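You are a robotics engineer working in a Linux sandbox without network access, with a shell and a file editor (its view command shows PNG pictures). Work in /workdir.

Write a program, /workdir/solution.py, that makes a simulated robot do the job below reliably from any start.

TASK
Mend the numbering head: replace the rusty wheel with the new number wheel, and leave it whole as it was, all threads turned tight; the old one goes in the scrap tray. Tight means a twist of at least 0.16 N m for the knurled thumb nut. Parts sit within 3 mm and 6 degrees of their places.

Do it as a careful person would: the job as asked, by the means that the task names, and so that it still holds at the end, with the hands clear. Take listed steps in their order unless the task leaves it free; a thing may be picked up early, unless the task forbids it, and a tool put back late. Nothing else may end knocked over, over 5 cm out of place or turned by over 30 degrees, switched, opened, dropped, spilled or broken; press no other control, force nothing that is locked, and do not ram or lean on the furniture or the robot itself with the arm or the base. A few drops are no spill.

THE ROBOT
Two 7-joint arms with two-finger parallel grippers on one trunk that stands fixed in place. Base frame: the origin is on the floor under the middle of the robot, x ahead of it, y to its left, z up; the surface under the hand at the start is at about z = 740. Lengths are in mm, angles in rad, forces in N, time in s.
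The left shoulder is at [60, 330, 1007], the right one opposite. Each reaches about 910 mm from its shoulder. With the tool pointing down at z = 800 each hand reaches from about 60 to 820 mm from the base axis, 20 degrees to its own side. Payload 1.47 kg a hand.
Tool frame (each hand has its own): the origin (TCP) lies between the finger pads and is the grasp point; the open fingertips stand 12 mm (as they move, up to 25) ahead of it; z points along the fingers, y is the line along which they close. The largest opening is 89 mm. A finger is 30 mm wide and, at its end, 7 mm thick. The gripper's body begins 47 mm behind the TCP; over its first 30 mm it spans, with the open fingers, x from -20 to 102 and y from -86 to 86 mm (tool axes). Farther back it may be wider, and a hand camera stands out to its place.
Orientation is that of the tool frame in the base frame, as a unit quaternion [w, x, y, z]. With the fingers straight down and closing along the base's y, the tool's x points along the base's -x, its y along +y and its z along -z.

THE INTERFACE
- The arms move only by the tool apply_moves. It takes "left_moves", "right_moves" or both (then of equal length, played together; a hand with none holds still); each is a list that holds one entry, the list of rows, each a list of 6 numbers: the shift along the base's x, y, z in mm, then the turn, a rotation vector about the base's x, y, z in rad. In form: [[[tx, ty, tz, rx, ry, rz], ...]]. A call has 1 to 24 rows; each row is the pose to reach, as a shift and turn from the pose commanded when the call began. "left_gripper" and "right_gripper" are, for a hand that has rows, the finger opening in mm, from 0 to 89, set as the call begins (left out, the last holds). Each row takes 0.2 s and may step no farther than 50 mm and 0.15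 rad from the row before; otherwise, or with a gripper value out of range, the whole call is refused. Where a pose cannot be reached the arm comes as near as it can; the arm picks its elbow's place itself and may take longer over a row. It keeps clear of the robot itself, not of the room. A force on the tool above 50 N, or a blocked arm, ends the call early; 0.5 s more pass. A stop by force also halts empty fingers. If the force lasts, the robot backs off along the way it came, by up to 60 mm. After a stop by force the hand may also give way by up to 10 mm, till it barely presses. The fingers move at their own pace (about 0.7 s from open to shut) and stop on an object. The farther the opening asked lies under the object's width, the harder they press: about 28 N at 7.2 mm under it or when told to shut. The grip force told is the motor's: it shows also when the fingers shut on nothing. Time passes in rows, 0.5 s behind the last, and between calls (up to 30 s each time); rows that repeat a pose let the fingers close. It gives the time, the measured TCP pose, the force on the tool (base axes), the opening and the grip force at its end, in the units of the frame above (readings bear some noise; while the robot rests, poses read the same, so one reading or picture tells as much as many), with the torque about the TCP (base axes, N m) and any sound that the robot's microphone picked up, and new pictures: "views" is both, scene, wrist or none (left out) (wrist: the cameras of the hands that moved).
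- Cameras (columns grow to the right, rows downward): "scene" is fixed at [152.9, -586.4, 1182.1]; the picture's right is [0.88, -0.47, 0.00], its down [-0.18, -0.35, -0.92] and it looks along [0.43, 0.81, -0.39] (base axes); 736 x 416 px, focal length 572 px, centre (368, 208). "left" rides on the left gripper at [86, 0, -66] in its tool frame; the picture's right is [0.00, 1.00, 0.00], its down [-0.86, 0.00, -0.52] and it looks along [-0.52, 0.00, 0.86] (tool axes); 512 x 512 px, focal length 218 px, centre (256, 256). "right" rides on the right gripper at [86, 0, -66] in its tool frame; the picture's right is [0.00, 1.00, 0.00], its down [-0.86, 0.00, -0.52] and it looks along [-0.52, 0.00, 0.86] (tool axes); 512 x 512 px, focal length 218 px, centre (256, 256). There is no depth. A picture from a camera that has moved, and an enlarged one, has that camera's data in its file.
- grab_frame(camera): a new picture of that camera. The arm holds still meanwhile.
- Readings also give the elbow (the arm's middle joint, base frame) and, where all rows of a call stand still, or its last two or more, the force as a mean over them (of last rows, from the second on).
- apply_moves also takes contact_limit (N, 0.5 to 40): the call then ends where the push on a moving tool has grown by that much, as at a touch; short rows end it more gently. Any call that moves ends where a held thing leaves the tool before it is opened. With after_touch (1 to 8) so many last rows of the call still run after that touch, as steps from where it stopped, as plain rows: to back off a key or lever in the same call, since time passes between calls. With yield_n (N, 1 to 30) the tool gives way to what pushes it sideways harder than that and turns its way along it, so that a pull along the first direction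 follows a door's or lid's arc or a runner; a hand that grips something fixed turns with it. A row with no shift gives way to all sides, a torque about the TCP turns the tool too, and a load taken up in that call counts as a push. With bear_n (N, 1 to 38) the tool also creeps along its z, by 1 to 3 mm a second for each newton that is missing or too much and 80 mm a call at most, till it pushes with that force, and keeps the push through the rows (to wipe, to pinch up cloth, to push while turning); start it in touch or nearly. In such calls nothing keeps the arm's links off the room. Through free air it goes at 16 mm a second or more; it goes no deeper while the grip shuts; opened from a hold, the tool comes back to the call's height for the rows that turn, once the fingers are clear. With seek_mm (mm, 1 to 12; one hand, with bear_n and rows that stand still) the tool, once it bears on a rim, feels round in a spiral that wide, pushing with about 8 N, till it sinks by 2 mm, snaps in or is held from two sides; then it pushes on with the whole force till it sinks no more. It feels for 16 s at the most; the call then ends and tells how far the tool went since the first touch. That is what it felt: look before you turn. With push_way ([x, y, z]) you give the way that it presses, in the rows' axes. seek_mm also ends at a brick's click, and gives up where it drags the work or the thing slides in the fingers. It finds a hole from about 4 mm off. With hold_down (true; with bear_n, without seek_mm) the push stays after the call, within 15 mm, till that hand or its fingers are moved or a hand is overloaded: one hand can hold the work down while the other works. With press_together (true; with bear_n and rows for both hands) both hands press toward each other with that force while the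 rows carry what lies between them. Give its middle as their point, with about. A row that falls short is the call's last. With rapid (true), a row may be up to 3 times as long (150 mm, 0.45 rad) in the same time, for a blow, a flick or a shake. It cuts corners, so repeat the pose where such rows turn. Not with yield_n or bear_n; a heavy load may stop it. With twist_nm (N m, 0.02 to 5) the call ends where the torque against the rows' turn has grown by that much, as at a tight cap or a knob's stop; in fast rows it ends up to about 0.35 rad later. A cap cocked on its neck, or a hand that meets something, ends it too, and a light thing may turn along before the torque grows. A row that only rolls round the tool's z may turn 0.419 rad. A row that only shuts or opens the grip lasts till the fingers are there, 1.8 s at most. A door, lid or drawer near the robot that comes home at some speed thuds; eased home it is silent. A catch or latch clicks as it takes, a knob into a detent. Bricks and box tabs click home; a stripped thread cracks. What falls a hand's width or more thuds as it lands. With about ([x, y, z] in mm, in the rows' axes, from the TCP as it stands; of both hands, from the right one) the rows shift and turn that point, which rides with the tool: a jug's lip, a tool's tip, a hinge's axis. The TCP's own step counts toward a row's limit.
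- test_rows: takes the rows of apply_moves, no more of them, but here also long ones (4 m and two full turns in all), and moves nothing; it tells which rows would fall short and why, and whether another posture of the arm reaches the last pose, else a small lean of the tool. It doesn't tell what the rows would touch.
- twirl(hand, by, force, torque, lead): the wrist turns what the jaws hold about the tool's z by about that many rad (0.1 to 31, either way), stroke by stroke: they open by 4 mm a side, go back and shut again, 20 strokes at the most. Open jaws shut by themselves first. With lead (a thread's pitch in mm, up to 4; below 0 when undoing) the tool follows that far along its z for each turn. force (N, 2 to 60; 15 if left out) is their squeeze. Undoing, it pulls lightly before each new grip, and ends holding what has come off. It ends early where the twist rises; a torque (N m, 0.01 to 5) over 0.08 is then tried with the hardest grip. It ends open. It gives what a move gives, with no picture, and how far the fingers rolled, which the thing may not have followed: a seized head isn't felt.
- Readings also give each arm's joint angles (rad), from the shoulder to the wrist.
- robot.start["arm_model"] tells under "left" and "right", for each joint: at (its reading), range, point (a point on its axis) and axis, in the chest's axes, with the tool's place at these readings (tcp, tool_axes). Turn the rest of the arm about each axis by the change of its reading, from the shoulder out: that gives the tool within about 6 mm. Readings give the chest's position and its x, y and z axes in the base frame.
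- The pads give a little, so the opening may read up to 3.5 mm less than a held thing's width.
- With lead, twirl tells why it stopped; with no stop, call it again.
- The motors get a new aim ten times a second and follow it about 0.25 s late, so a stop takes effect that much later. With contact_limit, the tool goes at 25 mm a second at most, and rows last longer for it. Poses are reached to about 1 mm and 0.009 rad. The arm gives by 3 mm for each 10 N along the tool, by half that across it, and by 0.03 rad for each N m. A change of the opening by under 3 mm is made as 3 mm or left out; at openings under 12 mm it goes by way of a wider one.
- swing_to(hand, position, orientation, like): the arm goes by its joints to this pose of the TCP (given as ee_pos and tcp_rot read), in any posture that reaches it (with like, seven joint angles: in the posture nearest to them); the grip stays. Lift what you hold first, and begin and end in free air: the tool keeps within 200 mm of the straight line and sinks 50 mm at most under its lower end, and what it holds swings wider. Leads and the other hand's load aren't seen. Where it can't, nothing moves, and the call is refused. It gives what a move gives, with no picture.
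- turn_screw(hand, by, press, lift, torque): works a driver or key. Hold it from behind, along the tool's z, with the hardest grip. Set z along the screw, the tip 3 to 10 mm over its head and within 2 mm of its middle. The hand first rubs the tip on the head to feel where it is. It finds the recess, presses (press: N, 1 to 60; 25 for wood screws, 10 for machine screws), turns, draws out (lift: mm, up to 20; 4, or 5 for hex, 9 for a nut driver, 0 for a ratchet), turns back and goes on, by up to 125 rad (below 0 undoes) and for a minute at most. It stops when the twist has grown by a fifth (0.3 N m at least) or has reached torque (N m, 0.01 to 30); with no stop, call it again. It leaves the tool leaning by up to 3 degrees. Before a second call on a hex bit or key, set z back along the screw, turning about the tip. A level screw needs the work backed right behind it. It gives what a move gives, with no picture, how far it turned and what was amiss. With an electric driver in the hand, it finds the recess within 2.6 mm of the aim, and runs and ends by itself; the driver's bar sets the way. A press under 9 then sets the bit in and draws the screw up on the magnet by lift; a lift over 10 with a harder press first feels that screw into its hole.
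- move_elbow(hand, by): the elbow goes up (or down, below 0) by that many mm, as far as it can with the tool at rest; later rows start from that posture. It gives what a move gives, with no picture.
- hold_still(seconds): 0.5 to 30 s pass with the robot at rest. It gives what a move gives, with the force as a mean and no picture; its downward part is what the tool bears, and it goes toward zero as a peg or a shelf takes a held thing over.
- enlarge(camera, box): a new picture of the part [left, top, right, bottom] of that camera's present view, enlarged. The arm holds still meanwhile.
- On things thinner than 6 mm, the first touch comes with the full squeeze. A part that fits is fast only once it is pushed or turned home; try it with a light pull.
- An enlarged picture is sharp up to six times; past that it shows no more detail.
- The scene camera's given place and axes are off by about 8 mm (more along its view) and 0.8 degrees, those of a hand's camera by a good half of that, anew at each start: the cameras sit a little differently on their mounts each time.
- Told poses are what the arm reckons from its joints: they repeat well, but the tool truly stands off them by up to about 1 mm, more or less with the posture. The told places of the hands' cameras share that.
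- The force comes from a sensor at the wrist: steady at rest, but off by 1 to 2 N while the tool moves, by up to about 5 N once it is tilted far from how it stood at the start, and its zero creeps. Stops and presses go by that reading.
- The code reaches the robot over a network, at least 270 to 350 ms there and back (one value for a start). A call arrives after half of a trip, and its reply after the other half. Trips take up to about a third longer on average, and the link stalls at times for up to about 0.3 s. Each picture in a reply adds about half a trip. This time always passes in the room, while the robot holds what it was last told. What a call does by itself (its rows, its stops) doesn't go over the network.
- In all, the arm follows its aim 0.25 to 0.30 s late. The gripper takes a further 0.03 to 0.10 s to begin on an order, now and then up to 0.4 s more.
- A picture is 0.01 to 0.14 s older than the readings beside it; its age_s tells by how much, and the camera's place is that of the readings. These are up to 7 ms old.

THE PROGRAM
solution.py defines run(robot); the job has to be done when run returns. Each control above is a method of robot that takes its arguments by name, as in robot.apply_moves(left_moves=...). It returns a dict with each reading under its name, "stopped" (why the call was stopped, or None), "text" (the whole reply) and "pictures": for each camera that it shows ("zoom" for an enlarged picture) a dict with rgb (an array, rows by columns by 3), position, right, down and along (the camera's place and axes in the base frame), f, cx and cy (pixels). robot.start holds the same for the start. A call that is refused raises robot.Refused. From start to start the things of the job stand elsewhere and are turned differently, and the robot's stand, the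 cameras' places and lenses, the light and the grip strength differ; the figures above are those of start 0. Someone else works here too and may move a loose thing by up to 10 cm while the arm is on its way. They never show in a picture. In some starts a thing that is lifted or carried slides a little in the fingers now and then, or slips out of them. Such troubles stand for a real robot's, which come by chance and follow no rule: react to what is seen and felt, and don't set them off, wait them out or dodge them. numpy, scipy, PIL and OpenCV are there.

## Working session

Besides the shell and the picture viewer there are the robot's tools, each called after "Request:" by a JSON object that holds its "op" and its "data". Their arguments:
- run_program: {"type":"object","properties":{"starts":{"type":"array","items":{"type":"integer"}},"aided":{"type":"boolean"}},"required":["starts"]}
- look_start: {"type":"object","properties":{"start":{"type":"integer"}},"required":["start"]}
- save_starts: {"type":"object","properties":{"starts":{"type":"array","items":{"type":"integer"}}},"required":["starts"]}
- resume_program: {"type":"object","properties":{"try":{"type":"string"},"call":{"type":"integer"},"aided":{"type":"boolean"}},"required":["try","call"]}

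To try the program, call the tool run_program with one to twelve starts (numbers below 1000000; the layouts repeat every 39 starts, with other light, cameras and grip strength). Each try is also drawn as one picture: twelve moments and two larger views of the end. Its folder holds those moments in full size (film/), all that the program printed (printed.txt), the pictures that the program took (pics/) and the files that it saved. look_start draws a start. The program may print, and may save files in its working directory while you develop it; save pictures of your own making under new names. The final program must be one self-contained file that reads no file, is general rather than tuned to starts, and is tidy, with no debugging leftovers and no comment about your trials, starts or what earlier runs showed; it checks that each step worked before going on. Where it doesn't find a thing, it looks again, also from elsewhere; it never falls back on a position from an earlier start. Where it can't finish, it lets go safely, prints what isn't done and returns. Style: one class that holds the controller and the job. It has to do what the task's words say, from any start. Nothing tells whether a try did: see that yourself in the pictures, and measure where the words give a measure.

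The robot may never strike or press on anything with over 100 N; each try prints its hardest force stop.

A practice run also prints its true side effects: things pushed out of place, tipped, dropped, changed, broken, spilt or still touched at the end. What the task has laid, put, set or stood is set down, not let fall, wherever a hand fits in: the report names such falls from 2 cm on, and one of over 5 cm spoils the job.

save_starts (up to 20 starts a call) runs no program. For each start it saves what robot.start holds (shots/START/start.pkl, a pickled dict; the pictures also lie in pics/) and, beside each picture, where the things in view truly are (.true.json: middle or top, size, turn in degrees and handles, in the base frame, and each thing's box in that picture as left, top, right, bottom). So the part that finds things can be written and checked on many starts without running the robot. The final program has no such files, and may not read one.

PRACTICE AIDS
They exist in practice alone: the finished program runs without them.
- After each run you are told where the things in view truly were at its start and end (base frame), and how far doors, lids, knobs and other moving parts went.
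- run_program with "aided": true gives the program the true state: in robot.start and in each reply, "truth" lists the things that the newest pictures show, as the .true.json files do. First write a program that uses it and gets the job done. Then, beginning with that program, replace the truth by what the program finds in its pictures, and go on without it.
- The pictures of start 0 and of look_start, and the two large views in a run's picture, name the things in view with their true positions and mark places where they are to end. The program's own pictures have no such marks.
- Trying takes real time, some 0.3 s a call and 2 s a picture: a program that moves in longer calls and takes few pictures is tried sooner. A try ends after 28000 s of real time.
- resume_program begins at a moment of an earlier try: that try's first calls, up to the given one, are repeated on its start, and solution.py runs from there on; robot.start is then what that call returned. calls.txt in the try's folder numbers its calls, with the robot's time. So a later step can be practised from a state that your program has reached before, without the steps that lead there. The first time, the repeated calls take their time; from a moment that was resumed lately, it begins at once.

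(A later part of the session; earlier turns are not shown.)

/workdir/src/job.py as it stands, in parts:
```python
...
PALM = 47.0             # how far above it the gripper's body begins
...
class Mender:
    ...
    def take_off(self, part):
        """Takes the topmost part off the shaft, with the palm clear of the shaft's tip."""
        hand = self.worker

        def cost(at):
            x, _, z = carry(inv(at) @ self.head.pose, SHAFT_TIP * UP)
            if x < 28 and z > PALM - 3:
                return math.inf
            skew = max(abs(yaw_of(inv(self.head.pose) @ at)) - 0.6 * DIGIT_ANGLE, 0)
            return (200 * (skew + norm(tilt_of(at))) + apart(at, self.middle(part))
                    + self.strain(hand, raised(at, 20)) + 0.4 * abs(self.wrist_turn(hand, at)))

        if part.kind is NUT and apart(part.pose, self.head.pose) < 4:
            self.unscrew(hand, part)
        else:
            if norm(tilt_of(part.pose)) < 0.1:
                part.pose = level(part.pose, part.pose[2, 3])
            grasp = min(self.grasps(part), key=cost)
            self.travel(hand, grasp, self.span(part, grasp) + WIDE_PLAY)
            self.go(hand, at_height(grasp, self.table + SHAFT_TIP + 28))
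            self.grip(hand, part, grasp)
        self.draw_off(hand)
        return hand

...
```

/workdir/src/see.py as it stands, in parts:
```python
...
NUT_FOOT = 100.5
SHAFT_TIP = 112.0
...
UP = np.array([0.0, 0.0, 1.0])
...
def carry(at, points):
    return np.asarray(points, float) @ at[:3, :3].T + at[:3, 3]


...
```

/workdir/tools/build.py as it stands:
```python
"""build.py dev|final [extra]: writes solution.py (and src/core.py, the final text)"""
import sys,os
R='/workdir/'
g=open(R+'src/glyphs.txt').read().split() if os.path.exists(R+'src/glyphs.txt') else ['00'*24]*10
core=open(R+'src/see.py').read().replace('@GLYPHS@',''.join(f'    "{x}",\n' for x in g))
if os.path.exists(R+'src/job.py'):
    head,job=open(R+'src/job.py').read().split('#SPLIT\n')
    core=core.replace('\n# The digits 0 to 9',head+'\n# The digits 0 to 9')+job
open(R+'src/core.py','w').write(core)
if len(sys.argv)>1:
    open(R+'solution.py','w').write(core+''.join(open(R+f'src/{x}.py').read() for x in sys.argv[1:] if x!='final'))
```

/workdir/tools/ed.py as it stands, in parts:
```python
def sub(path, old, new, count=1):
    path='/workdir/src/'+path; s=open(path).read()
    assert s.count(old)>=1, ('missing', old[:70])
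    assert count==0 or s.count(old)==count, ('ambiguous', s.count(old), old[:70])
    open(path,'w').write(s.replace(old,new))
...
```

```bash
cd /workdir && sed -n 1,260p src/see.py
```

```text
"""Mends the numbering head: swaps its rusty wheel for the new one and tightens the nut.

Poses are 4 x 4 matrices in the base frame, with their z axis up.  The origin of the head and of
each part lies on the shaft's axis at the thing's foot; x points from the head's front, where the
wheels show 0, to its guide post.  The origin of a hand is its TCP; the fingers close along y and
the camera rides on the -x side.  Lengths are in mm and angles in rad.
"""
import math
from itertools import product
from types import SimpleNamespace as Record

import cv2
import numpy as np
from numpy.linalg import inv, norm
from scipy.spatial.transform import Rotation

# The head: heights above the table, and the sizes of its parts.
BASE_TOP = 25.0
STACK_FOOT = 32.0
PLATE_FOOT = 92.0
NUT_FOOT = 100.5
SHAFT_TIP = 112.0
NUT_TOP = 117.5
PLATE_LENGTH = 66.0
WHEELS = 5
WHEEL_HEIGHT = 12.0
DIGIT_ANGLE = math.tau / 10
THREAD_LEAD = 1.25 / math.tau
TRAY_FLOOR = 4.0
UP = np.array([0.0, 0.0, 1.0])

# The digits 0 to 9 as they lie on a wheel's rim: 16 rows of 20 bits each.
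GLYPHS = (
@GLYPHS@)


# ---------------------------------------------------------------- poses

def pose(place=(0, 0, 0), yaw=0.0, tilt=(0, 0, 0)):
    """The pose that is turned by yaw, then tilted by a rotation vector, then put at place."""
    matrix = np.eye(4)
    matrix[:3, :3] = (Rotation.from_rotvec(tilt) * Rotation.from_rotvec([0, 0, yaw])).as_matrix()
    matrix[:3, 3] = place
    return matrix


def yaw_of(at):
    return math.atan2(at[1, 0] - at[0, 1], at[0, 0] + at[1, 1])


def tilt_of(at):
    return Rotation.from_matrix((at @ pose(yaw=-yaw_of(at)))[:3, :3]).as_rotvec()


def wrap(angle, period=math.tau):
    return (angle + period / 2) % period - period / 2


def carry(at, points):
    return np.asarray(points, float) @ at[:3, :3].T + at[:3, 3]


def raised(at, by):
    return pose((0, 0, by)) @ at


def at_height(at, z):
    return raised(at, z - at[2, 3])


def level(at, z):
    return pose((at[0, 3], at[1, 3], z), yaw_of(at))


def row_between(a, b):
    """The shift and the turn, in base axes, that lead from one pose to another."""
    return np.r_[b[:3, 3] - a[:3, 3], Rotation.from_matrix(b[:3, :3] @ a[:3, :3].T).as_rotvec()]


def after_row(at, row):
    return pose(at[:3, 3] + row[:3], tilt=row[3:]) @ pose(-at[:3, 3]) @ at


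def apart(a, b):
    """The distance between two poses as seen from above."""
    return norm(a[:2, 3] - b[:2, 3])


# ---------------------------------------------------------------- shapes
# An edge model lists, for an eye in the thing's own frame, points on the edges that it sees.
# A row holds the point, the edge's direction, and 1 where the edge is told by its blue alone.

def ring_edge(radius, z, count, x=0.0):
    angle = (np.arange(count) + 0.5) * math.tau / count
    cos, sin, zero = np.cos(angle), np.sin(angle), np.zeros(count)
    return np.c_[x + radius * cos, radius * sin, zero + z, -sin, cos, zero, zero]


def line_edge(a, b, count, blue=0):
    share = np.linspace(0.1, 0.9, count)[:, None]
    return np.c_[a + (b - a) * share, np.tile([*(b - a) / norm(b - a), blue], (count, 1))]


def block_edges(eye, box, foot, fillet, blue=0):
    """The edges of a rounded block; without a foot, only of the sides that face away."""
    front, back, half, top = np.add(box, [fillet, -fillet, -fillet, -fillet])
    corners = np.array([[front, -half, 0], [back, -half, 0], [back, half, 0], [front, half, 0]])
    edges = []
    for a, b in zip(corners, np.roll(corners, -1, axis=0)):
        outward = np.cross(b - a, UP) / norm(b - a)
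        facing = (eye - a) @ outward > 0
        if facing and foot is None:
            continue
        lift = UP * (foot + fillet if facing else top)
        bulge = np.cross(b - a, eye - a - lift)
        shifts = [lift + bulge * np.sign(bulge @ outward) * fillet / norm(bulge)]
        if facing:
            shifts.append(UP * top + (0.93 * UP + 0.37 * outward) * fillet)
        edges += [line_edge(a + shift, b + shift, 22, blue) for shift in shifts]
    return np.vstack(edges)


def rim_edge(z):
    corners = [carry(pose(yaw=k * DIGIT_ANGLE), [21.25, 0, z]) for k in range(11)]
    return np.vstack([line_edge(a, b, 8) for a, b in zip(corners, corners[1:])])


def in_sight(eye, edges, drums):
    """Those edges that no drum (x of its upright axis, radius, foot, top) hides."""
    edges = np.vstack(edges)
    rays = (eye - edges[:, :3]) / norm(eye - edges[:, :3], axis=1, keepdims=True)
    x, y, z = (edges[:, :3] + np.geomspace(0.5, 100, 50)[:, None, None] * rays).T
    hidden = [(np.hypot(x - axis, y) < radius) & (foot < z) & (z < top)
              for axis, radius, foot, top in drums]
    return edges[~np.any(hidden, axis=(0, 2))]


def wheel_edges(eye):
    return np.vstack([rim_edge(9), ring_edge(4.28, WHEEL_HEIGHT, 32)])


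def all_wheel_edges(eye):
    return in_sight(eye, [wheel_edges(eye), rim_edge(0), ring_edge(4.28, 0, 32)],
                    [(0, 20.1, 0, 9), (0, 12, 9, WHEEL_HEIGHT)])


def plate_edges(eye):
    return np.vstack([block_edges(eye, PLATE.box, 0, 0.55), ring_edge(4.65, 8, 24),
                      ring_edge(3.67, 8, 20, x=36.6)])


def nut_edges(eye):
    return np.vstack([ring_edge(14.25, 17, 83), ring_edge(4.29, 17, 40)])


def all_nut_edges(eye):
    side = np.cross(UP, eye) * 14.25 / norm(eye[:2])
    flanks = [line_edge(way * side + 6 * UP, way * side + 17 * UP, 8) for way in (1, -1)]
    rings = [ring_edge(14.25, 6, 83), ring_edge(9, 0, 30), ring_edge(4.29, 0, 40)]
    return in_sight(eye, [nut_edges(eye), *rings, *flanks], [(0, 14, 6, 17), (0, 8.8, 0, 6)])


def stand_edges(eye):
    """The base and the black foot on it, less what the stack and the post may hide."""
    return in_sight(eye, [block_edges(eye, STAND.box, None, 5.6, blue=1),
                          block_edges(eye, (-26, 47.7, 26, STACK_FOOT), 24.0, 1.2)],
                    [(0, 23, BASE_TOP, NUT_FOOT), (31, 10, BASE_TOP, NUT_FOOT)])


def head_edges(eye):
    return np.vstack([stand_edges(eye), nut_edges(eye) + [0, 0, NUT_FOOT, 0, 0, 0, 0]])


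def outside(box, points, is_round=False):
    """How far points lie outside a box's outline, seen from above; below 0 within it."""
    front, back, half, _ = box
    x, y = abs(points[..., 0] - (front + back) / 2), abs(points[..., 1])
    return np.hypot(x, y) - half if is_round else np.maximum(x - (back - front) / 2, y - half)


def outline(shape, at, z=0.0):
    """Points round a thing, at a height over its foot."""
    return carry(at, shape.edges(1000 * UP + 1)[:, :3] * [1, 1, 0] + z * UP)


def leaning(corner, lean):
    """The pose of a hand that leans away from its camera, its fingers' low corner at a place."""
    return pose(corner, tilt=(0, lean, 0)) @ pose((-FINGER_WIDTH / 2 * np.sign(lean), 0, FINGERTIP))


def shortfall(opening):
    """By how much the fingertips draw back as they open."""
    return 12.9 * (opening / 89) ** 3


def hand_points(width, play):
    """Points on the underside of a hand that opens wider than a width: fingers, body, wrist."""
    fingers = [(x, side * ((width + play) / 2 + share * (7 + 0.48 * rise)),
                rise - FINGERTIP + shortfall(width))
               for x, side, share, rise in product(range(-15, 16, 5), (-1, 1), (0, 0.5, 1),
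                                                   (0, 10, 22, 50))]
    body = [*product(range(-24, 25, 16), range(-80, 81, 20), [PALM]),
            *product(range(-102, -40, 20), range(-24, 25, 16), [50]),
            *product(range(-40, 61, 20), range(-45, 46, 30), [95])]
    return np.array(fingers + body, float)


def gap_to(at, shape, points):
    """How near some points come to a thing, of a tray only to its walls; below 0 within it."""
    points = carry(inv(at), points)
    beside = outside(shape.box, points, shape.round)
    if shape is TRAY:
        beside = abs(beside + 2) - 3
    return np.maximum(beside, points[:, 2] - shape.box[3] + 2).min()


def ramp(value, low, high):
    return np.clip((value - low) / (high - low), 0, 1)


def table_top(red, blue):
    return np.hypot(red, blue) < 0.05


def steel(red, blue):
    return ramp(np.hypot(red - 0.1, blue - 0.055), 0.09, 0.04)


def rust(red, blue):
    return ramp(red, 0.25, 0.4) * ramp(blue, -0.07, -0.15)


def brass(red, blue):
    return ramp(-blue - red, 0.15, 0.35)


def blue_paint(red, blue):
    return ramp(blue - red, 0.12, 0.22)


def red_paint(red, blue):
    return ramp(red, 0.2, 0.32) * ramp(blue, -0.18, -0.1)


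def make_kind(box, turns, edges, colour, is_round=False, width=None, grip_height=25.5):
    """A kind of thing: its box (front, back, half width, top), the turns that are tried for it,
    its edge model, and how well a tint (red and blue, against the table's) suits it."""
    return Record(box=box, turns=turns, edges=edges, colour=colour, round=is_round, width=width,
                  grip_height=grip_height, quarters=0, fallen=[])


def make_fallen(kind, all_edges, quarters):
    """The shape of a round part that lies on its rim (one quarter turn) or on its top (two)."""
    radius, top = kind.box[2:]
    box = (-top / 2, top / 2, radius, 2 * radius - 1) if quarters == 1 else kind.box
    lie = pose(box[3] / 2 * UP, tilt=(0, quarters * math.pi / 2, 0)) @ pose(-top / 2 * UP)

    def edges(eye):
        own = all_edges(carry(inv(lie), eye))
        laid = np.c_[carry(lie, own[:, :3]), own[:, 3:6] @ lie[:3, :3].T, own[:, 6]]
```

```bash
cd /workdir && for s in 4 5; do grep "take_off>take_off" data/r/039_$s/log.txt | tail -5 | cut -c1-200; echo; done
```

```text
215 398s r mount>mount>mount>mount>mount>mount>take_off>take_off [635.8 6.8 879.7 y-22.0 t-11.9,-29.1] aim[-0.1 -0.2 -0.1] F[0.8 1.3 0.4] M-0.12 o56.1 j0.3,1.6,-1.56 
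216 402s r mount>mount>mount>mount>mount>mount>take_off>take_off>grip>descend>lower [635.9 6.9 801.4 y-22.0 t-11.8,-29.1] aim[-0.2 -0.3 -0. ] F[1.  1.1 0.5] M-0.1 o56.1 j0.2,1.6,-1.44 
217 404s r mount>mount>mount>mount>mount>mount>take_off>take_off>grip>wait [635.7 6.8 801.1 y-22.0 t-11.9,-29.1] aim[ 0.  -0.2  0.3] F[0.8 0.6 0.6] M-0.08 o40.5 j0.2,1.6,-1.44 
218 408s r mount>mount>mount>mount>mount>mount>take_off>take_off>draw_off [635.9 6.4 886.3 y-22.0 t-11.8,-29.1] aim[-0.2  0.2 -0.1] F[ 0.9  1.3 -0.4] M-0.11 o40.5 j0.3,1.6,-1.57 
219 410s r mount>mount>mount>mount>mount>mount>take_off>take_off>draw_off>rise [636.0 6.7 904.1 y-22.0 t-11.9,-29.1] aim[-0.2 -0.1  0.3] F[ 0.9  1.3 -0.7] M-0.11 o40.5 j0.3,1.6,-1.60 

251 480s r mount>mount>mount>mount>mount>mount>take_off>take_off [627.7 -215.0 879.5 y9.8 t3.7,-22.4] aim[-0.1 -0.2  0.2] F[ 0.3  0.4 -0.8] M-0.01 o55.9 j-0.4,2.1,3.02 
252 484s r mount>mount>mount>mount>mount>mount>take_off>take_off>grip>descend>lower [627.9 -215.6 802.1 y9.8 t3.8,-22.4] aim[-0.2  0.3  0.1] F[ 0.8 -0.1 -0.6] M0.03 o55.9 j-0.3,2.1,2.79 
253 486s r mount>mount>mount>mount>mount>mount>take_off>take_off>grip>wait [627.6 -215.2 801.9 y9.8 t3.8,-22.4] aim[ 0.1 -0.1  0.3] F[ 0.8  0.2 -0.3] M0.02 o40.3 j-0.3,2.1,2.79 
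254 490s r mount>mount>mount>mount>mount>mount>take_off>take_off>draw_off [627.1 -215.2 885.8 y9.8 t3.8,-22.4] aim[ 0.5 -0.1  0.2] F[ 0.8 -0.3 -1.8] M0.02 o40.3 j-0.5,2.1,2.95 
255 491s r mount>mount>mount>mount>mount>mount>take_off>take_off>draw_off>rise [627.3 -215.2 904.9 y9.8 t3.8,-22.4] aim[ 0.3 -0.1 -0.1] F[ 0.2 -0.3 -1.3] M0.03 o40.3 j-0.6,2.1,2.99 
```

```bash
cd /workdir && python3 - <<'E'
import sys; sys.path.insert(0,'tools')
from ed import sub
sub('job.py','''        """Takes the topmost part off the shaft, with the palm clear of the shaft's tip."""
        hand = self.worker

        def cost(at):
            x, _, z = carry(inv(at) @ self.head.pose, SHAFT_TIP * UP)
            if x < 28 and z > PALM - 3:
''','''        """Takes the topmost part off the shaft, with the palm clear of the shaft and the post."""
        hand = self.worker
        tips = carry(self.head.pose, [(0, 0, SHAFT_TIP), (GUIDE_POST, 0, NUT_FOOT)])

        def cost(at):
            if any(x < 28 and z > PALM - 3 for x, _, z in carry(inv(at), tips)):
''')
sub('see.py','PLATE_LENGTH = 66.0\n','PLATE_LENGTH = 66.0\nGUIDE_POST = 36.6\n')
sub('see.py','x=36.6)','x=GUIDE_POST)')
E
python3 tools/build.py dev exp6 && sed -n 260,527p src/see.py; grep -n "" runs/039_start0/calls.txt | sed -n 258,266p | cut -c1-150
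```

```text
        own = all_edges(carry(inv(lie), eye))
        laid = np.c_[carry(lie, own[:, :3]), own[:, 3:6] @ lie[:3, :3].T, own[:, 6]]
        return laid[laid[:, 2] > 4]

    shape = make_kind(box, kind.turns, edges, kind.colour, quarters == 2, kind.width)
    shape.quarters = quarters
    if quarters == 1:
        shape.turns, shape.width = np.arange(48) * math.tau / 48, 2 * radius
    return shape


WHEEL = make_kind((-21, 21, 21, WHEEL_HEIGHT), np.arange(3) * DIGIT_ANGLE / 3, wheel_edges, steel,
                  True, 40.4)
RUSTY = make_kind(WHEEL.box, WHEEL.turns, wheel_edges, rust, True, WHEEL.width)
PLATE = make_kind((-18, 48, 18, 8), (0, math.pi), plate_edges, steel, False, 36.0)
NUT = make_kind((-14.5, 14.5, 14.5, 17), (0,), nut_edges, brass, True, 28.4, 29.0)
STAND = make_kind((-47.5, 62.5, 70, BASE_TOP), np.arange(4) * math.pi / 2, stand_edges, blue_paint)
HEAD = make_kind(STAND.box, STAND.turns, head_edges, blue_paint)
COLUMN = make_kind((-26, 48, 26, SHAFT_TIP), (0,), None, steel)
PLATE_ON_EDGE = make_kind((-18, 48, 5, 36), (0,), None, steel)
CORE = make_kind((-16, 16, 16, SHAFT_TIP), (0,), None, steel, True)
TRAY = make_kind((-50, 50, 60, 22), (0,), None, red_paint)
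WHEEL.fallen, RUSTY.fallen, NUT.fallen = (
    [make_fallen(kind, edges, quarters) for quarters in (2, 1)]
    for kind, edges in ((WHEEL, all_wheel_edges), (RUSTY, all_wheel_edges), (NUT, all_nut_edges)))


# ---------------------------------------------------------------- seeing

def make_view(picture, camera, tint):
    """A picture with the pose of its camera (x right, y down, z ahead) and the table's tint."""
    rgb = picture["rgb"].astype(np.float32)
    return Record(rgb=rgb, smooth=cv2.GaussianBlur(rgb, (0, 0), 1.0), camera=camera, tint=tint,
                  f=picture["f"], centre=np.array([picture["cx"], picture["cy"]]) - 0.5)


def told_camera(picture):
    axes = np.c_[picture["right"], picture["down"], picture["along"]]
    return pose(picture["position"], tilt=Rotation.from_matrix(axes).as_rotvec())


def project(view, points):
    local = carry(inv(view.camera), points)
    return view.centre + view.f * local[..., :2] / np.maximum(local[..., 2:], 1)


def scale_at(view, point):
    """Pixels for each mm at a point."""
    return view.f / norm(point - view.camera[:3, 3])


def sample(image, pixels):
    pixels = np.clip(pixels, -9, 9999).astype(np.float32)
    return cv2.remap(image, pixels[..., 0], pixels[..., 1], cv2.INTER_LINEAR)


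def plane(centre, halves, cell):
    """A level grid of points; its rows run along x and its columns along y."""
    x, y = np.meshgrid(*[np.arange(-half, half, cell) for half in halves], indexing="ij")
    return np.dstack([x, y, 0 * x]) + centre


def tints(view, points, blur):
    """Red and blue against green, and the brightness, at some points; blur is in mm."""
    middle = points.reshape(-1, 3).mean(axis=0)
    soft = cv2.GaussianBlur(view.rgb, (0, 0), max(0.7, blur * scale_at(view, middle)))
    red, green, blue = np.moveaxis(sample(soft, project(view, points)) + 6, -1, 0)
    return np.log(red / green) - view.tint[0], np.log(blue / green) - view.tint[1], green - 6


def blobs(view, kind, centre, half):
    """Rough poses, best first, where a patch has a kind's colour and outline."""
    front, back, width, top = kind.box
    cell = max(width / 24, half / 220)
    middle = np.array([(front + back) / 2, 0, 0.6 * top])
    points = plane(centre + middle * UP, (half, half), cell)
    red, blue, light = tints(view, points, cell / 2)
    evidence = (kind.colour(red, blue) * (light > 3)).astype(np.float32)
    gap, band = top / 4, width / 2
    size = math.ceil(math.hypot((back - front) / 2 + gap + band, width + gap + band) / cell)
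    patch = plane(0, (size + 0.5, size + 0.5), 1) * cell + cell / 2
    yaws = [0.0] if kind.round else np.arange(36) * math.pi / 36
    scores = []
    for yaw in yaws:
        out = outside(kind.box, carry(pose(middle, -yaw), patch), kind.round)
        inside = ramp(out, cell, -cell)
        around = ramp(out, gap - cell, gap + cell) * (out < gap + band)
        scores.append(cv2.filter2D(evidence, -1, inside / inside.sum() - around / around.sum()))
    best, turn = np.max(scores, axis=0), np.argmax(scores, axis=0)
    found = []
    while len(found) < 30 and best.max() > 0.3:
        peak = np.unravel_index(best.argmax(), best.shape)
        found.append(pose(points[peak], yaws[turn[peak]]) @ pose(-middle))
        best[norm(points - points[peak], axis=2) < max(1.8 * width, 25)] = 0
    return found


def trace(view, edges, at, shifts=0):
    """Where a thing's edges lie in the picture, and which way they run there."""
    pixels = project(view, carry(at, edges[:, :3]) + shifts)
    along = project(view, carry(at, edges[:, :3] + 0.1 * edges[:, 3:6]) + shifts) - pixels
    return pixels, along / (norm(along, axis=-1, keepdims=True) + 1e-9)


def scan(view, kind, guesses, within):
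    """The best few guesses, each shifted to where its edges run along those in the picture."""
    soft = cv2.GaussianBlur(view.rgb, (0, 0), max(1.0, 0.45 * scale_at(view, guesses[0][:3, 3])))
    down, right = np.gradient(soft, axis=(0, 1))
    grain = np.dstack([(down ** 2 - right ** 2).sum(axis=2), -2 * (down * right).sum(axis=2)])
    strength = norm(grain, axis=2, keepdims=True)
    grain /= strength + 8 * np.median(strength) + 1e-3
    shifts = plane(0, (within, within), 1.5).reshape(-1, 1, 3)
    found = []
    for at in guesses:
        pixels, along = trace(view, kind.edges(carry(inv(at), view.camera[:3, 3])), at, shifts)
        cos, sin = np.moveaxis(along, -1, 0)
        course = np.dstack([cos ** 2 - sin ** 2, 2 * cos * sin])
        parallel = norm(course.mean(axis=1), axis=1) > 0.7
        score = (sample(grain, pixels) * course).mean(axis=(1, 2)) * ~parallel
        found.append((score.max(), pose(shifts[score.argmax(), 0]) @ at))
    return [at for _, at in sorted(found, key=lambda entry: -entry[0])[:14]]


def match_edges(view, edges, at, reach):
    """For each model point: the picture's nearest clear edge, its normal, and if there is one."""
    pixels, along = trace(view, edges, at)
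    normal = along[:, ::-1] * [1, -1]
    steps = np.arange(-reach - 2, reach + 3)
    across = pixels[:, None] + steps[:, None] * normal[:, None]
    profile = sum(sample(view.smooth, across + k * along[:, None]) for k in (-1.5, 0, 1.5)) / 3
    slope = (profile[:, 2:] - profile[:, :-2]) / 2
    slope = np.where(edges[:, 6:], abs(slope @ [-0.7, -1.0, 1.7]), norm(slope, axis=2))
    inner, steps = slope[:, 1:-1], steps[2:-2]
    peaks = (inner >= slope[:, 2:]) & (inner > slope[:, :-2])
    merit = peaks * np.sqrt(inner) * np.exp(-0.85 * (steps / reach) ** 2)
    row, k = np.arange(len(edges)), merit.argmax(axis=1)
    before, peak, after = slope[row, k], slope[row, k + 1], slope[row, k + 2]
    fine = np.clip((before - after) / np.minimum(2 * (before - 2 * peak + after), -1e-6), -0.5, 0.5)
    shown = (across.min(axis=(1, 2)) > 2) & (across.max(axis=(1, 2)) < len(view.rgb) - 3)
    clear = (merit[row, k] > 0) & (peak > max(2.5, 2.2 * np.percentile(slope, 20)))
    return pixels + (steps[k] + fine)[:, None] * normal, normal, shown & clear, shown


def fit(view, kind, guess, slack):
    """Draws a guess onto the picture's edges.

    slack tells how far the guess may be off: sideways, in height, in tilt and in yaw.
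    """
    prior = np.diag(np.array(slack, float)[[0, 0, 1, 2, 2, 3]] ** -2)
    change, at = np.zeros(6), guess
    edges = kind.edges(carry(inv(at), view.camera[:3, 3]))
    for reach in (16, 12, 9, 7, 5, 4, 3, 3):
        target, normal, good, _ = match_edges(view, edges, at, reach)
        points = edges[:, :3]
        nudges = [0, *np.eye(3), *(np.cross(axis, points) for axis in np.eye(3))]
        moved = project(view, carry(at, [points + 1e-4 * nudge for nudge in nudges]))
        miss, *others = ((moved - target) * normal).sum(axis=2)[:, good] * 3 / reach
        slopes = (np.array(others) - miss) / 1e-4
        step = np.zeros(6)
        for _ in range(6):
            weighted = slopes / (1 + (miss + step @ slopes) ** 2) ** 2
            step = -np.linalg.solve(weighted @ slopes.T + prior, weighted @ miss + prior @ change)
        change += step
        at = guess @ pose(change[:3], tilt=change[3:])
        if reach == 7:
            edges = kind.edges(carry(inv(at), view.camera[:3, 3]))
    return at


def shows_top(camera, at):
    eye = carry(inv(at), camera[:3, 3])
    return eye[2] > 0.25 * norm(eye)


def agreement(view, kind, at):
    """The share of a thing's edges that the picture shows; none where they are all parallel."""
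    edges = kind.edges(carry(inv(at), view.camera[:3, 3]))
    target, normal, good, shown = match_edges(view, edges, at, 6)
    miss = norm(project(view, carry(at, edges[:, :3])) - target, axis=1)
    agree = good & (miss < max(1.0, 0.3 * scale_at(view, at[:3, 3])))
    crosswise = np.linalg.eigvalsh(normal[agree].T @ normal[agree])[0]
    if crosswise < 0.14 * agree.sum() or not shows_top(view.camera, at):
        return 0.0
    return agree.sum() / max(shown.sum(), 0.75 * len(edges))


def best_fit(view, kind, guesses, slack, enough=0.6):
    """The best fit from some guesses and from beside them, or None where the thing isn't there."""
    best, quality = None, enough
    shifts = np.diag([slack[0], slack[0], slack[1]]) * 0.8
    for shift in (np.zeros(3), *shifts, *-shifts):
        for guess in guesses:
            at = fit(view, kind, guess @ pose(shift), slack)
            share = agreement(view, kind, at)
            if share > quality:
                best, quality = at, share
        if quality > 0.93:
            break
    return best


def recognise(view, kind, near, within, slack, enough=0.6):
    """The exact pose of a thing that stands at most that far from a pose, or None."""
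    if kind.quarters == 1:
        guesses = [near @ pose(yaw=turn) for turn in kind.turns]
        return best_fit(view, kind, scan(view, kind, guesses, within), ON_TABLE, enough)
    rough = [at for at in blobs(view, kind, near[:3, 3], within + kind.box[1] + 25)
             if apart(at, near) < within]
    if kind is TRAY:
        return rough[0] if rough else None
    places, tilts = [near, *rough], [(0, 0, 0)]
    middle = pose(((kind.box[0] + kind.box[1]) / 2, 0, kind.box[3] / 2))
    if slack is ASKEW:
        places = [at @ middle @ pose(yaw=0.15 * k) @ inv(middle)
                  for at, k in product(places[:2], [0] if kind.round else range(-2, 3))]
        tilts = np.vstack([ring_edge(0.25 * k, 0, 6 + 4 * k)[:, :3] for k in range(1, 7)])
    guesses = [at @ middle @ pose(yaw=turn, tilt=tilt) @ inv(middle)
               for at, turn, tilt in product(places, kind.turns, tilts)]
    if slack is ASKEW:
        guesses = scan(view, kind, guesses, 12)
    return best_fit(view, kind, guesses, slack, enough)


def identify(view, kind, near, within, slack, enough=0.6):
    """The shape that a thing shows, upright or fallen over, and its pose; None if it isn't seen."""
    shown, best = kind, recognise(view, kind, near, within, slack, enough)
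    for shape in kind.fallen[:1] if slack is ASKEW else kind.fallen:
        least = 0.58 if shape.quarters == 1 else 0.68
        to_beat = least if best is None else agreement(view, shown, best)
        found = recognise(view, shape, near, within, slack, to_beat) if to_beat < 0.88 else None
        if found is not None:
            shown, best = shape, found
    return shown, best


def may_be_drawing(view, kind, at):
    """Whether a match is a poor one with no table round it, as on a leaflet."""
    red, blue, _ = tints(view, carry(at, ring_edge(kind.box[2] + 25, 0, 48)[None, :, :3]), 2)
    return table_top(red, blue).mean() < 0.1 and agreement(view, kind, at) < 0.85


def digit_face(view, wheel, k):
    """The darkness over the place of a wheel's digit k, at the size of a glyph."""
    angle, z = np.meshgrid(np.linspace(-0.255, 0.255, 60) + k * DIGIT_ANGLE,
                           np.linspace(8.1, 0.9, 48))
    points = carry(wheel, np.dstack([-21.4 * np.cos(angle), -21.4 * np.sin(angle), z]))
    face = sample(view.rgb, project(view, points)).mean(axis=2)
    face = np.clip(face, *np.percentile(face, [10, 60]))
    return -cv2.resize(face, (20, 16), interpolation=cv2.INTER_AREA)


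def pattern(image):
    values = np.ravel(image) - np.mean(image)
    return values / (norm(values) + 1e-6)


def read_wheel(view, wheel):
    """Turns a wheel's pose by whole digits till it tallies with those seen; None if unsure."""
    glyphs = np.array([pattern(np.unpackbits(np.frombuffer(bytes.fromhex(glyph), np.uint8)))
                       for glyph in GLYPHS])
    eye = carry(inv(wheel), view.camera[:3, 3])
    facing = math.atan2(-eye[1], -eye[0]) / DIGIT_ANGLE
    places = math.floor(facing) + np.arange(-1, 3)
    votes = np.average([np.roll(glyphs @ pattern(digit_face(view, wheel, k)), -k) for k in places],
                       axis=0, weights=np.cos((places - facing) * DIGIT_ANGLE) ** 2)
    second, best = np.sort(votes)[-2:]
    if best < 0.55 or best - second < 0.06:
        return None
258:258 486.4 s apply_moves
259:259 488.1 s apply_moves
260:260 490.7 s apply_moves
261:261 492.8 s apply_moves
262:262 494.9 s apply_moves
263:263 498.0 s apply_moves
264:264 498.3 s enlarge
265:265 498.9 s enlarge
266:266 505.1 s apply_moves
```

Request:
{"op": "run_program", "data": {"starts": [0,6,7], "aided": true}}

```text
start 0: the program ran to its end; ended at 1489 s after 620 calls; force stops 0; side effects: none; picture: runs/040_start0/film.png
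truly, at the start (base frame, mm): numbering head stand middle [483.0, 87.0, 796.0], turned -43.0 degrees; number wheel middle [478.0, 81.0, 778.0], turned -43.0 degrees; number wheel middle [478.0, 81.0, 790.0], turned -43.0 degrees; number wheel middle [478.0, 81.0, 802.0], turned -43.0 degrees; new number wheel middle [629.0, -140.0, 746.0], turned 157.0 degrees; number wheel middle [478.0, 81.0, 826.0], turned -43.0 degrees; end plate middle [488.0, 92.0, 836.0], turned -43.0 degrees; knurled thumb nut middle [478.0, 81.0, 849.0], turned -43.0 degrees; rusty wheel middle [478.0, 81.0, 814.0], turned -43.0 degrees; scrap top [618.0, 239.0, 744.0], turned -81.0 degrees; scrap tray middle [618.0, 239.0, 751.0], turned -81.0 degrees
truly, at the end (base frame, mm): numbering head stand middle [483.0, 87.0, 796.0], turned -43.0 degrees; number wheel middle [478.0, 81.0, 778.0], turned -43.0 degrees; number wheel middle [478.0, 81.0, 790.0], turned -44.0 degrees; number wheel middle [478.0, 81.0, 802.0], turned -43.0 degrees; new number wheel middle [478.0, 81.0, 814.0], turned -44.0 degrees; number wheel middle [478.0, 81.0, 826.0], turned -43.0 degrees; end plate middle [488.0, 92.0, 836.0], turned -43.0 degrees; knurled thumb nut middle [478.0, 81.0, 849.0], turned -96.0 degrees; rusty wheel middle [623.0, 242.0, 750.0], turned 77.0 degrees; scrap top [621.0, 239.0, 744.0], turned -83.0 degrees; scrap tray middle [621.0, 239.0, 751.0], turned -83.0 degrees
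1 [(778, -9), (790, -9), (802, -9), (746, -160), (746, 146)]
The head is mended and its nut is tight; the rusty wheel is in the scrap tray.
192s number wheel slipped; 221s UP2; 596s number wheel GONE; 701s new wheel slipped; 744s new wheel GONE; 1093s UP1; 1097s new wheel slipped; 1129s UP1; 1192s new wheel slipped

start 6: the program ran to its end; ended at 908 s after 454 calls; force stops 0; side effects: none; picture: runs/040_start6/film.png
truly, at the start (base frame, mm): numbering head stand middle [523.0, -74.0, 796.0], turned -102.0 degrees; number wheel middle [515.0, -72.0, 778.0], turned -102.0 degrees; number wheel middle [515.0, -72.0, 790.0], turned -102.0 degrees; number wheel middle [515.0, -72.0, 802.0], turned -102.0 degrees; new number wheel middle [649.0, -231.0, 746.0], turned 130.0 degrees; number wheel middle [515.0, -72.0, 826.0], turned -102.0 degrees; end plate middle [530.0, -76.0, 836.0], turned -102.0 degrees; knurled thumb nut middle [515.0, -72.0, 849.0], turned -102.0 degrees; rusty wheel middle [515.0, -72.0, 814.0], turned -102.0 degrees; scrap top [608.0, 156.0, 744.0], turned -85.0 degrees; scrap tray middle [608.0, 156.0, 751.0], turned -85.0 degrees
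truly, at the end (base frame, mm): numbering head stand middle [523.0, -74.0, 796.0], turned -102.0 degrees; number wheel middle [515.0, -72.0, 778.0], turned -102.0 degrees; number wheel middle [515.0, -72.0, 790.0], turned -102.0 degrees; number wheel middle [515.0, -72.0, 802.0], turned -102.0 degrees; new number wheel middle [515.0, -72.0, 814.0], turned -102.0 degrees; number wheel middle [515.0, -72.0, 826.0], turned -102.0 degrees; end plate middle [529.0, -75.0, 836.0], turned -102.0 degrees; knurled thumb nut middle [515.0, -72.0, 849.0], turned -24.0 degrees; rusty wheel middle [593.0, 142.0, 750.0], turned -103.0 degrees; scrap top [608.0, 156.0, 744.0], turned -85.0 degrees
1 [(778, -8), (790, -8), (802, -8), (746, -127), (746, -30)]
The head is mended and its nut is tight; the rusty wheel is in the scrap tray.
232s rusty wheel slipped; 250s rusty wheel slipped; 351s new wheel slipped; 488s number wheel slipped

start 7: the program ran to its end; ended at 841 s after 445 calls; force stops 0; side effects: none; picture: runs/040_start7/film.png
truly, at the start (base frame, mm): numbering head stand middle [685.0, 60.0, 796.0], turned -69.0 degrees; number wheel middle [677.0, 57.0, 778.0], turned -69.0 degrees; number wheel middle [677.0, 57.0, 790.0], turned -69.0 degrees; number wheel middle [677.0, 57.0, 802.0], turned -69.0 degrees; new number wheel middle [701.0, -168.0, 746.0], turned 129.0 degrees; number wheel middle [677.0, 57.0, 826.0], turned -69.0 degrees; end plate middle [691.0, 62.0, 836.0], turned -69.0 degrees; knurled thumb nut middle [677.0, 57.0, 849.0], turned -69.0 degrees; rusty wheel middle [677.0, 57.0, 814.0], turned -69.0 degrees; scrap top [663.0, 236.0, 744.0], turned -84.0 degrees; scrap tray middle [663.0, 236.0, 751.0],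 turned -84.0 degrees
truly, at the end (base frame, mm): numbering head stand middle [685.0, 60.0, 796.0], turned -69.0 degrees; number wheel middle [677.0, 57.0, 778.0], turned -68.0 degrees; number wheel middle [677.0, 57.0, 790.0], turned -69.0 degrees; number wheel middle [677.0, 57.0, 802.0], turned -69.0 degrees; new number wheel middle [677.0, 57.0, 814.0], turned -69.0 degrees; number wheel middle [677.0, 57.0, 826.0], turned -69.0 degrees; end plate middle [691.0, 62.0, 836.0], turned -69.0 degrees; knurled thumb nut middle [677.0, 57.0, 849.0], turned -72.0 degrees; rusty wheel middle [665.0, 236.0, 750.0], turned -37.0 degrees; scrap top [663.0, 236.0, 744.0], turned -84.0 degrees
1 [(778, -9), (790, -9), (802, -9), (746, -162), (746, -13)]
The head is mended and its nut is tight; the rusty wheel is in the scrap tray.
255s new wheel GONE
```

```bash
cd /workdir && python3 tools/build.py final && python3 tools/lint.py; awk 'length>100' solution.py | wc -l; wc -l solution.py; grep -n "print(\|open(\|truth\|pickle\|import " solution.py; cp solution.py final_c.py; rm -rf src_v5; cp -r src src_v5
```

```text
unused method __init__
unused fn run
wheel_edges unused {'eye'}
nut_edges unused {'eye'}
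undefined []
0
1715 solution.py
8:import math
9:from itertools import product
10:from types import SimpleNamespace as Record
12:import cv2
13:import numpy as np
14:from numpy.linalg import inv, norm
15:from scipy.spatial.transform import Rotation
1704:            print("The head is mended and its nut is tight; the rusty wheel is in the scrap tray.")
1706:            print(f"Stopped: {trouble}. Not done: {'; '.join(self.to_do)}.")
1711:                print(f"While the {hand.name} hand was being cleared: {trouble}.")
```

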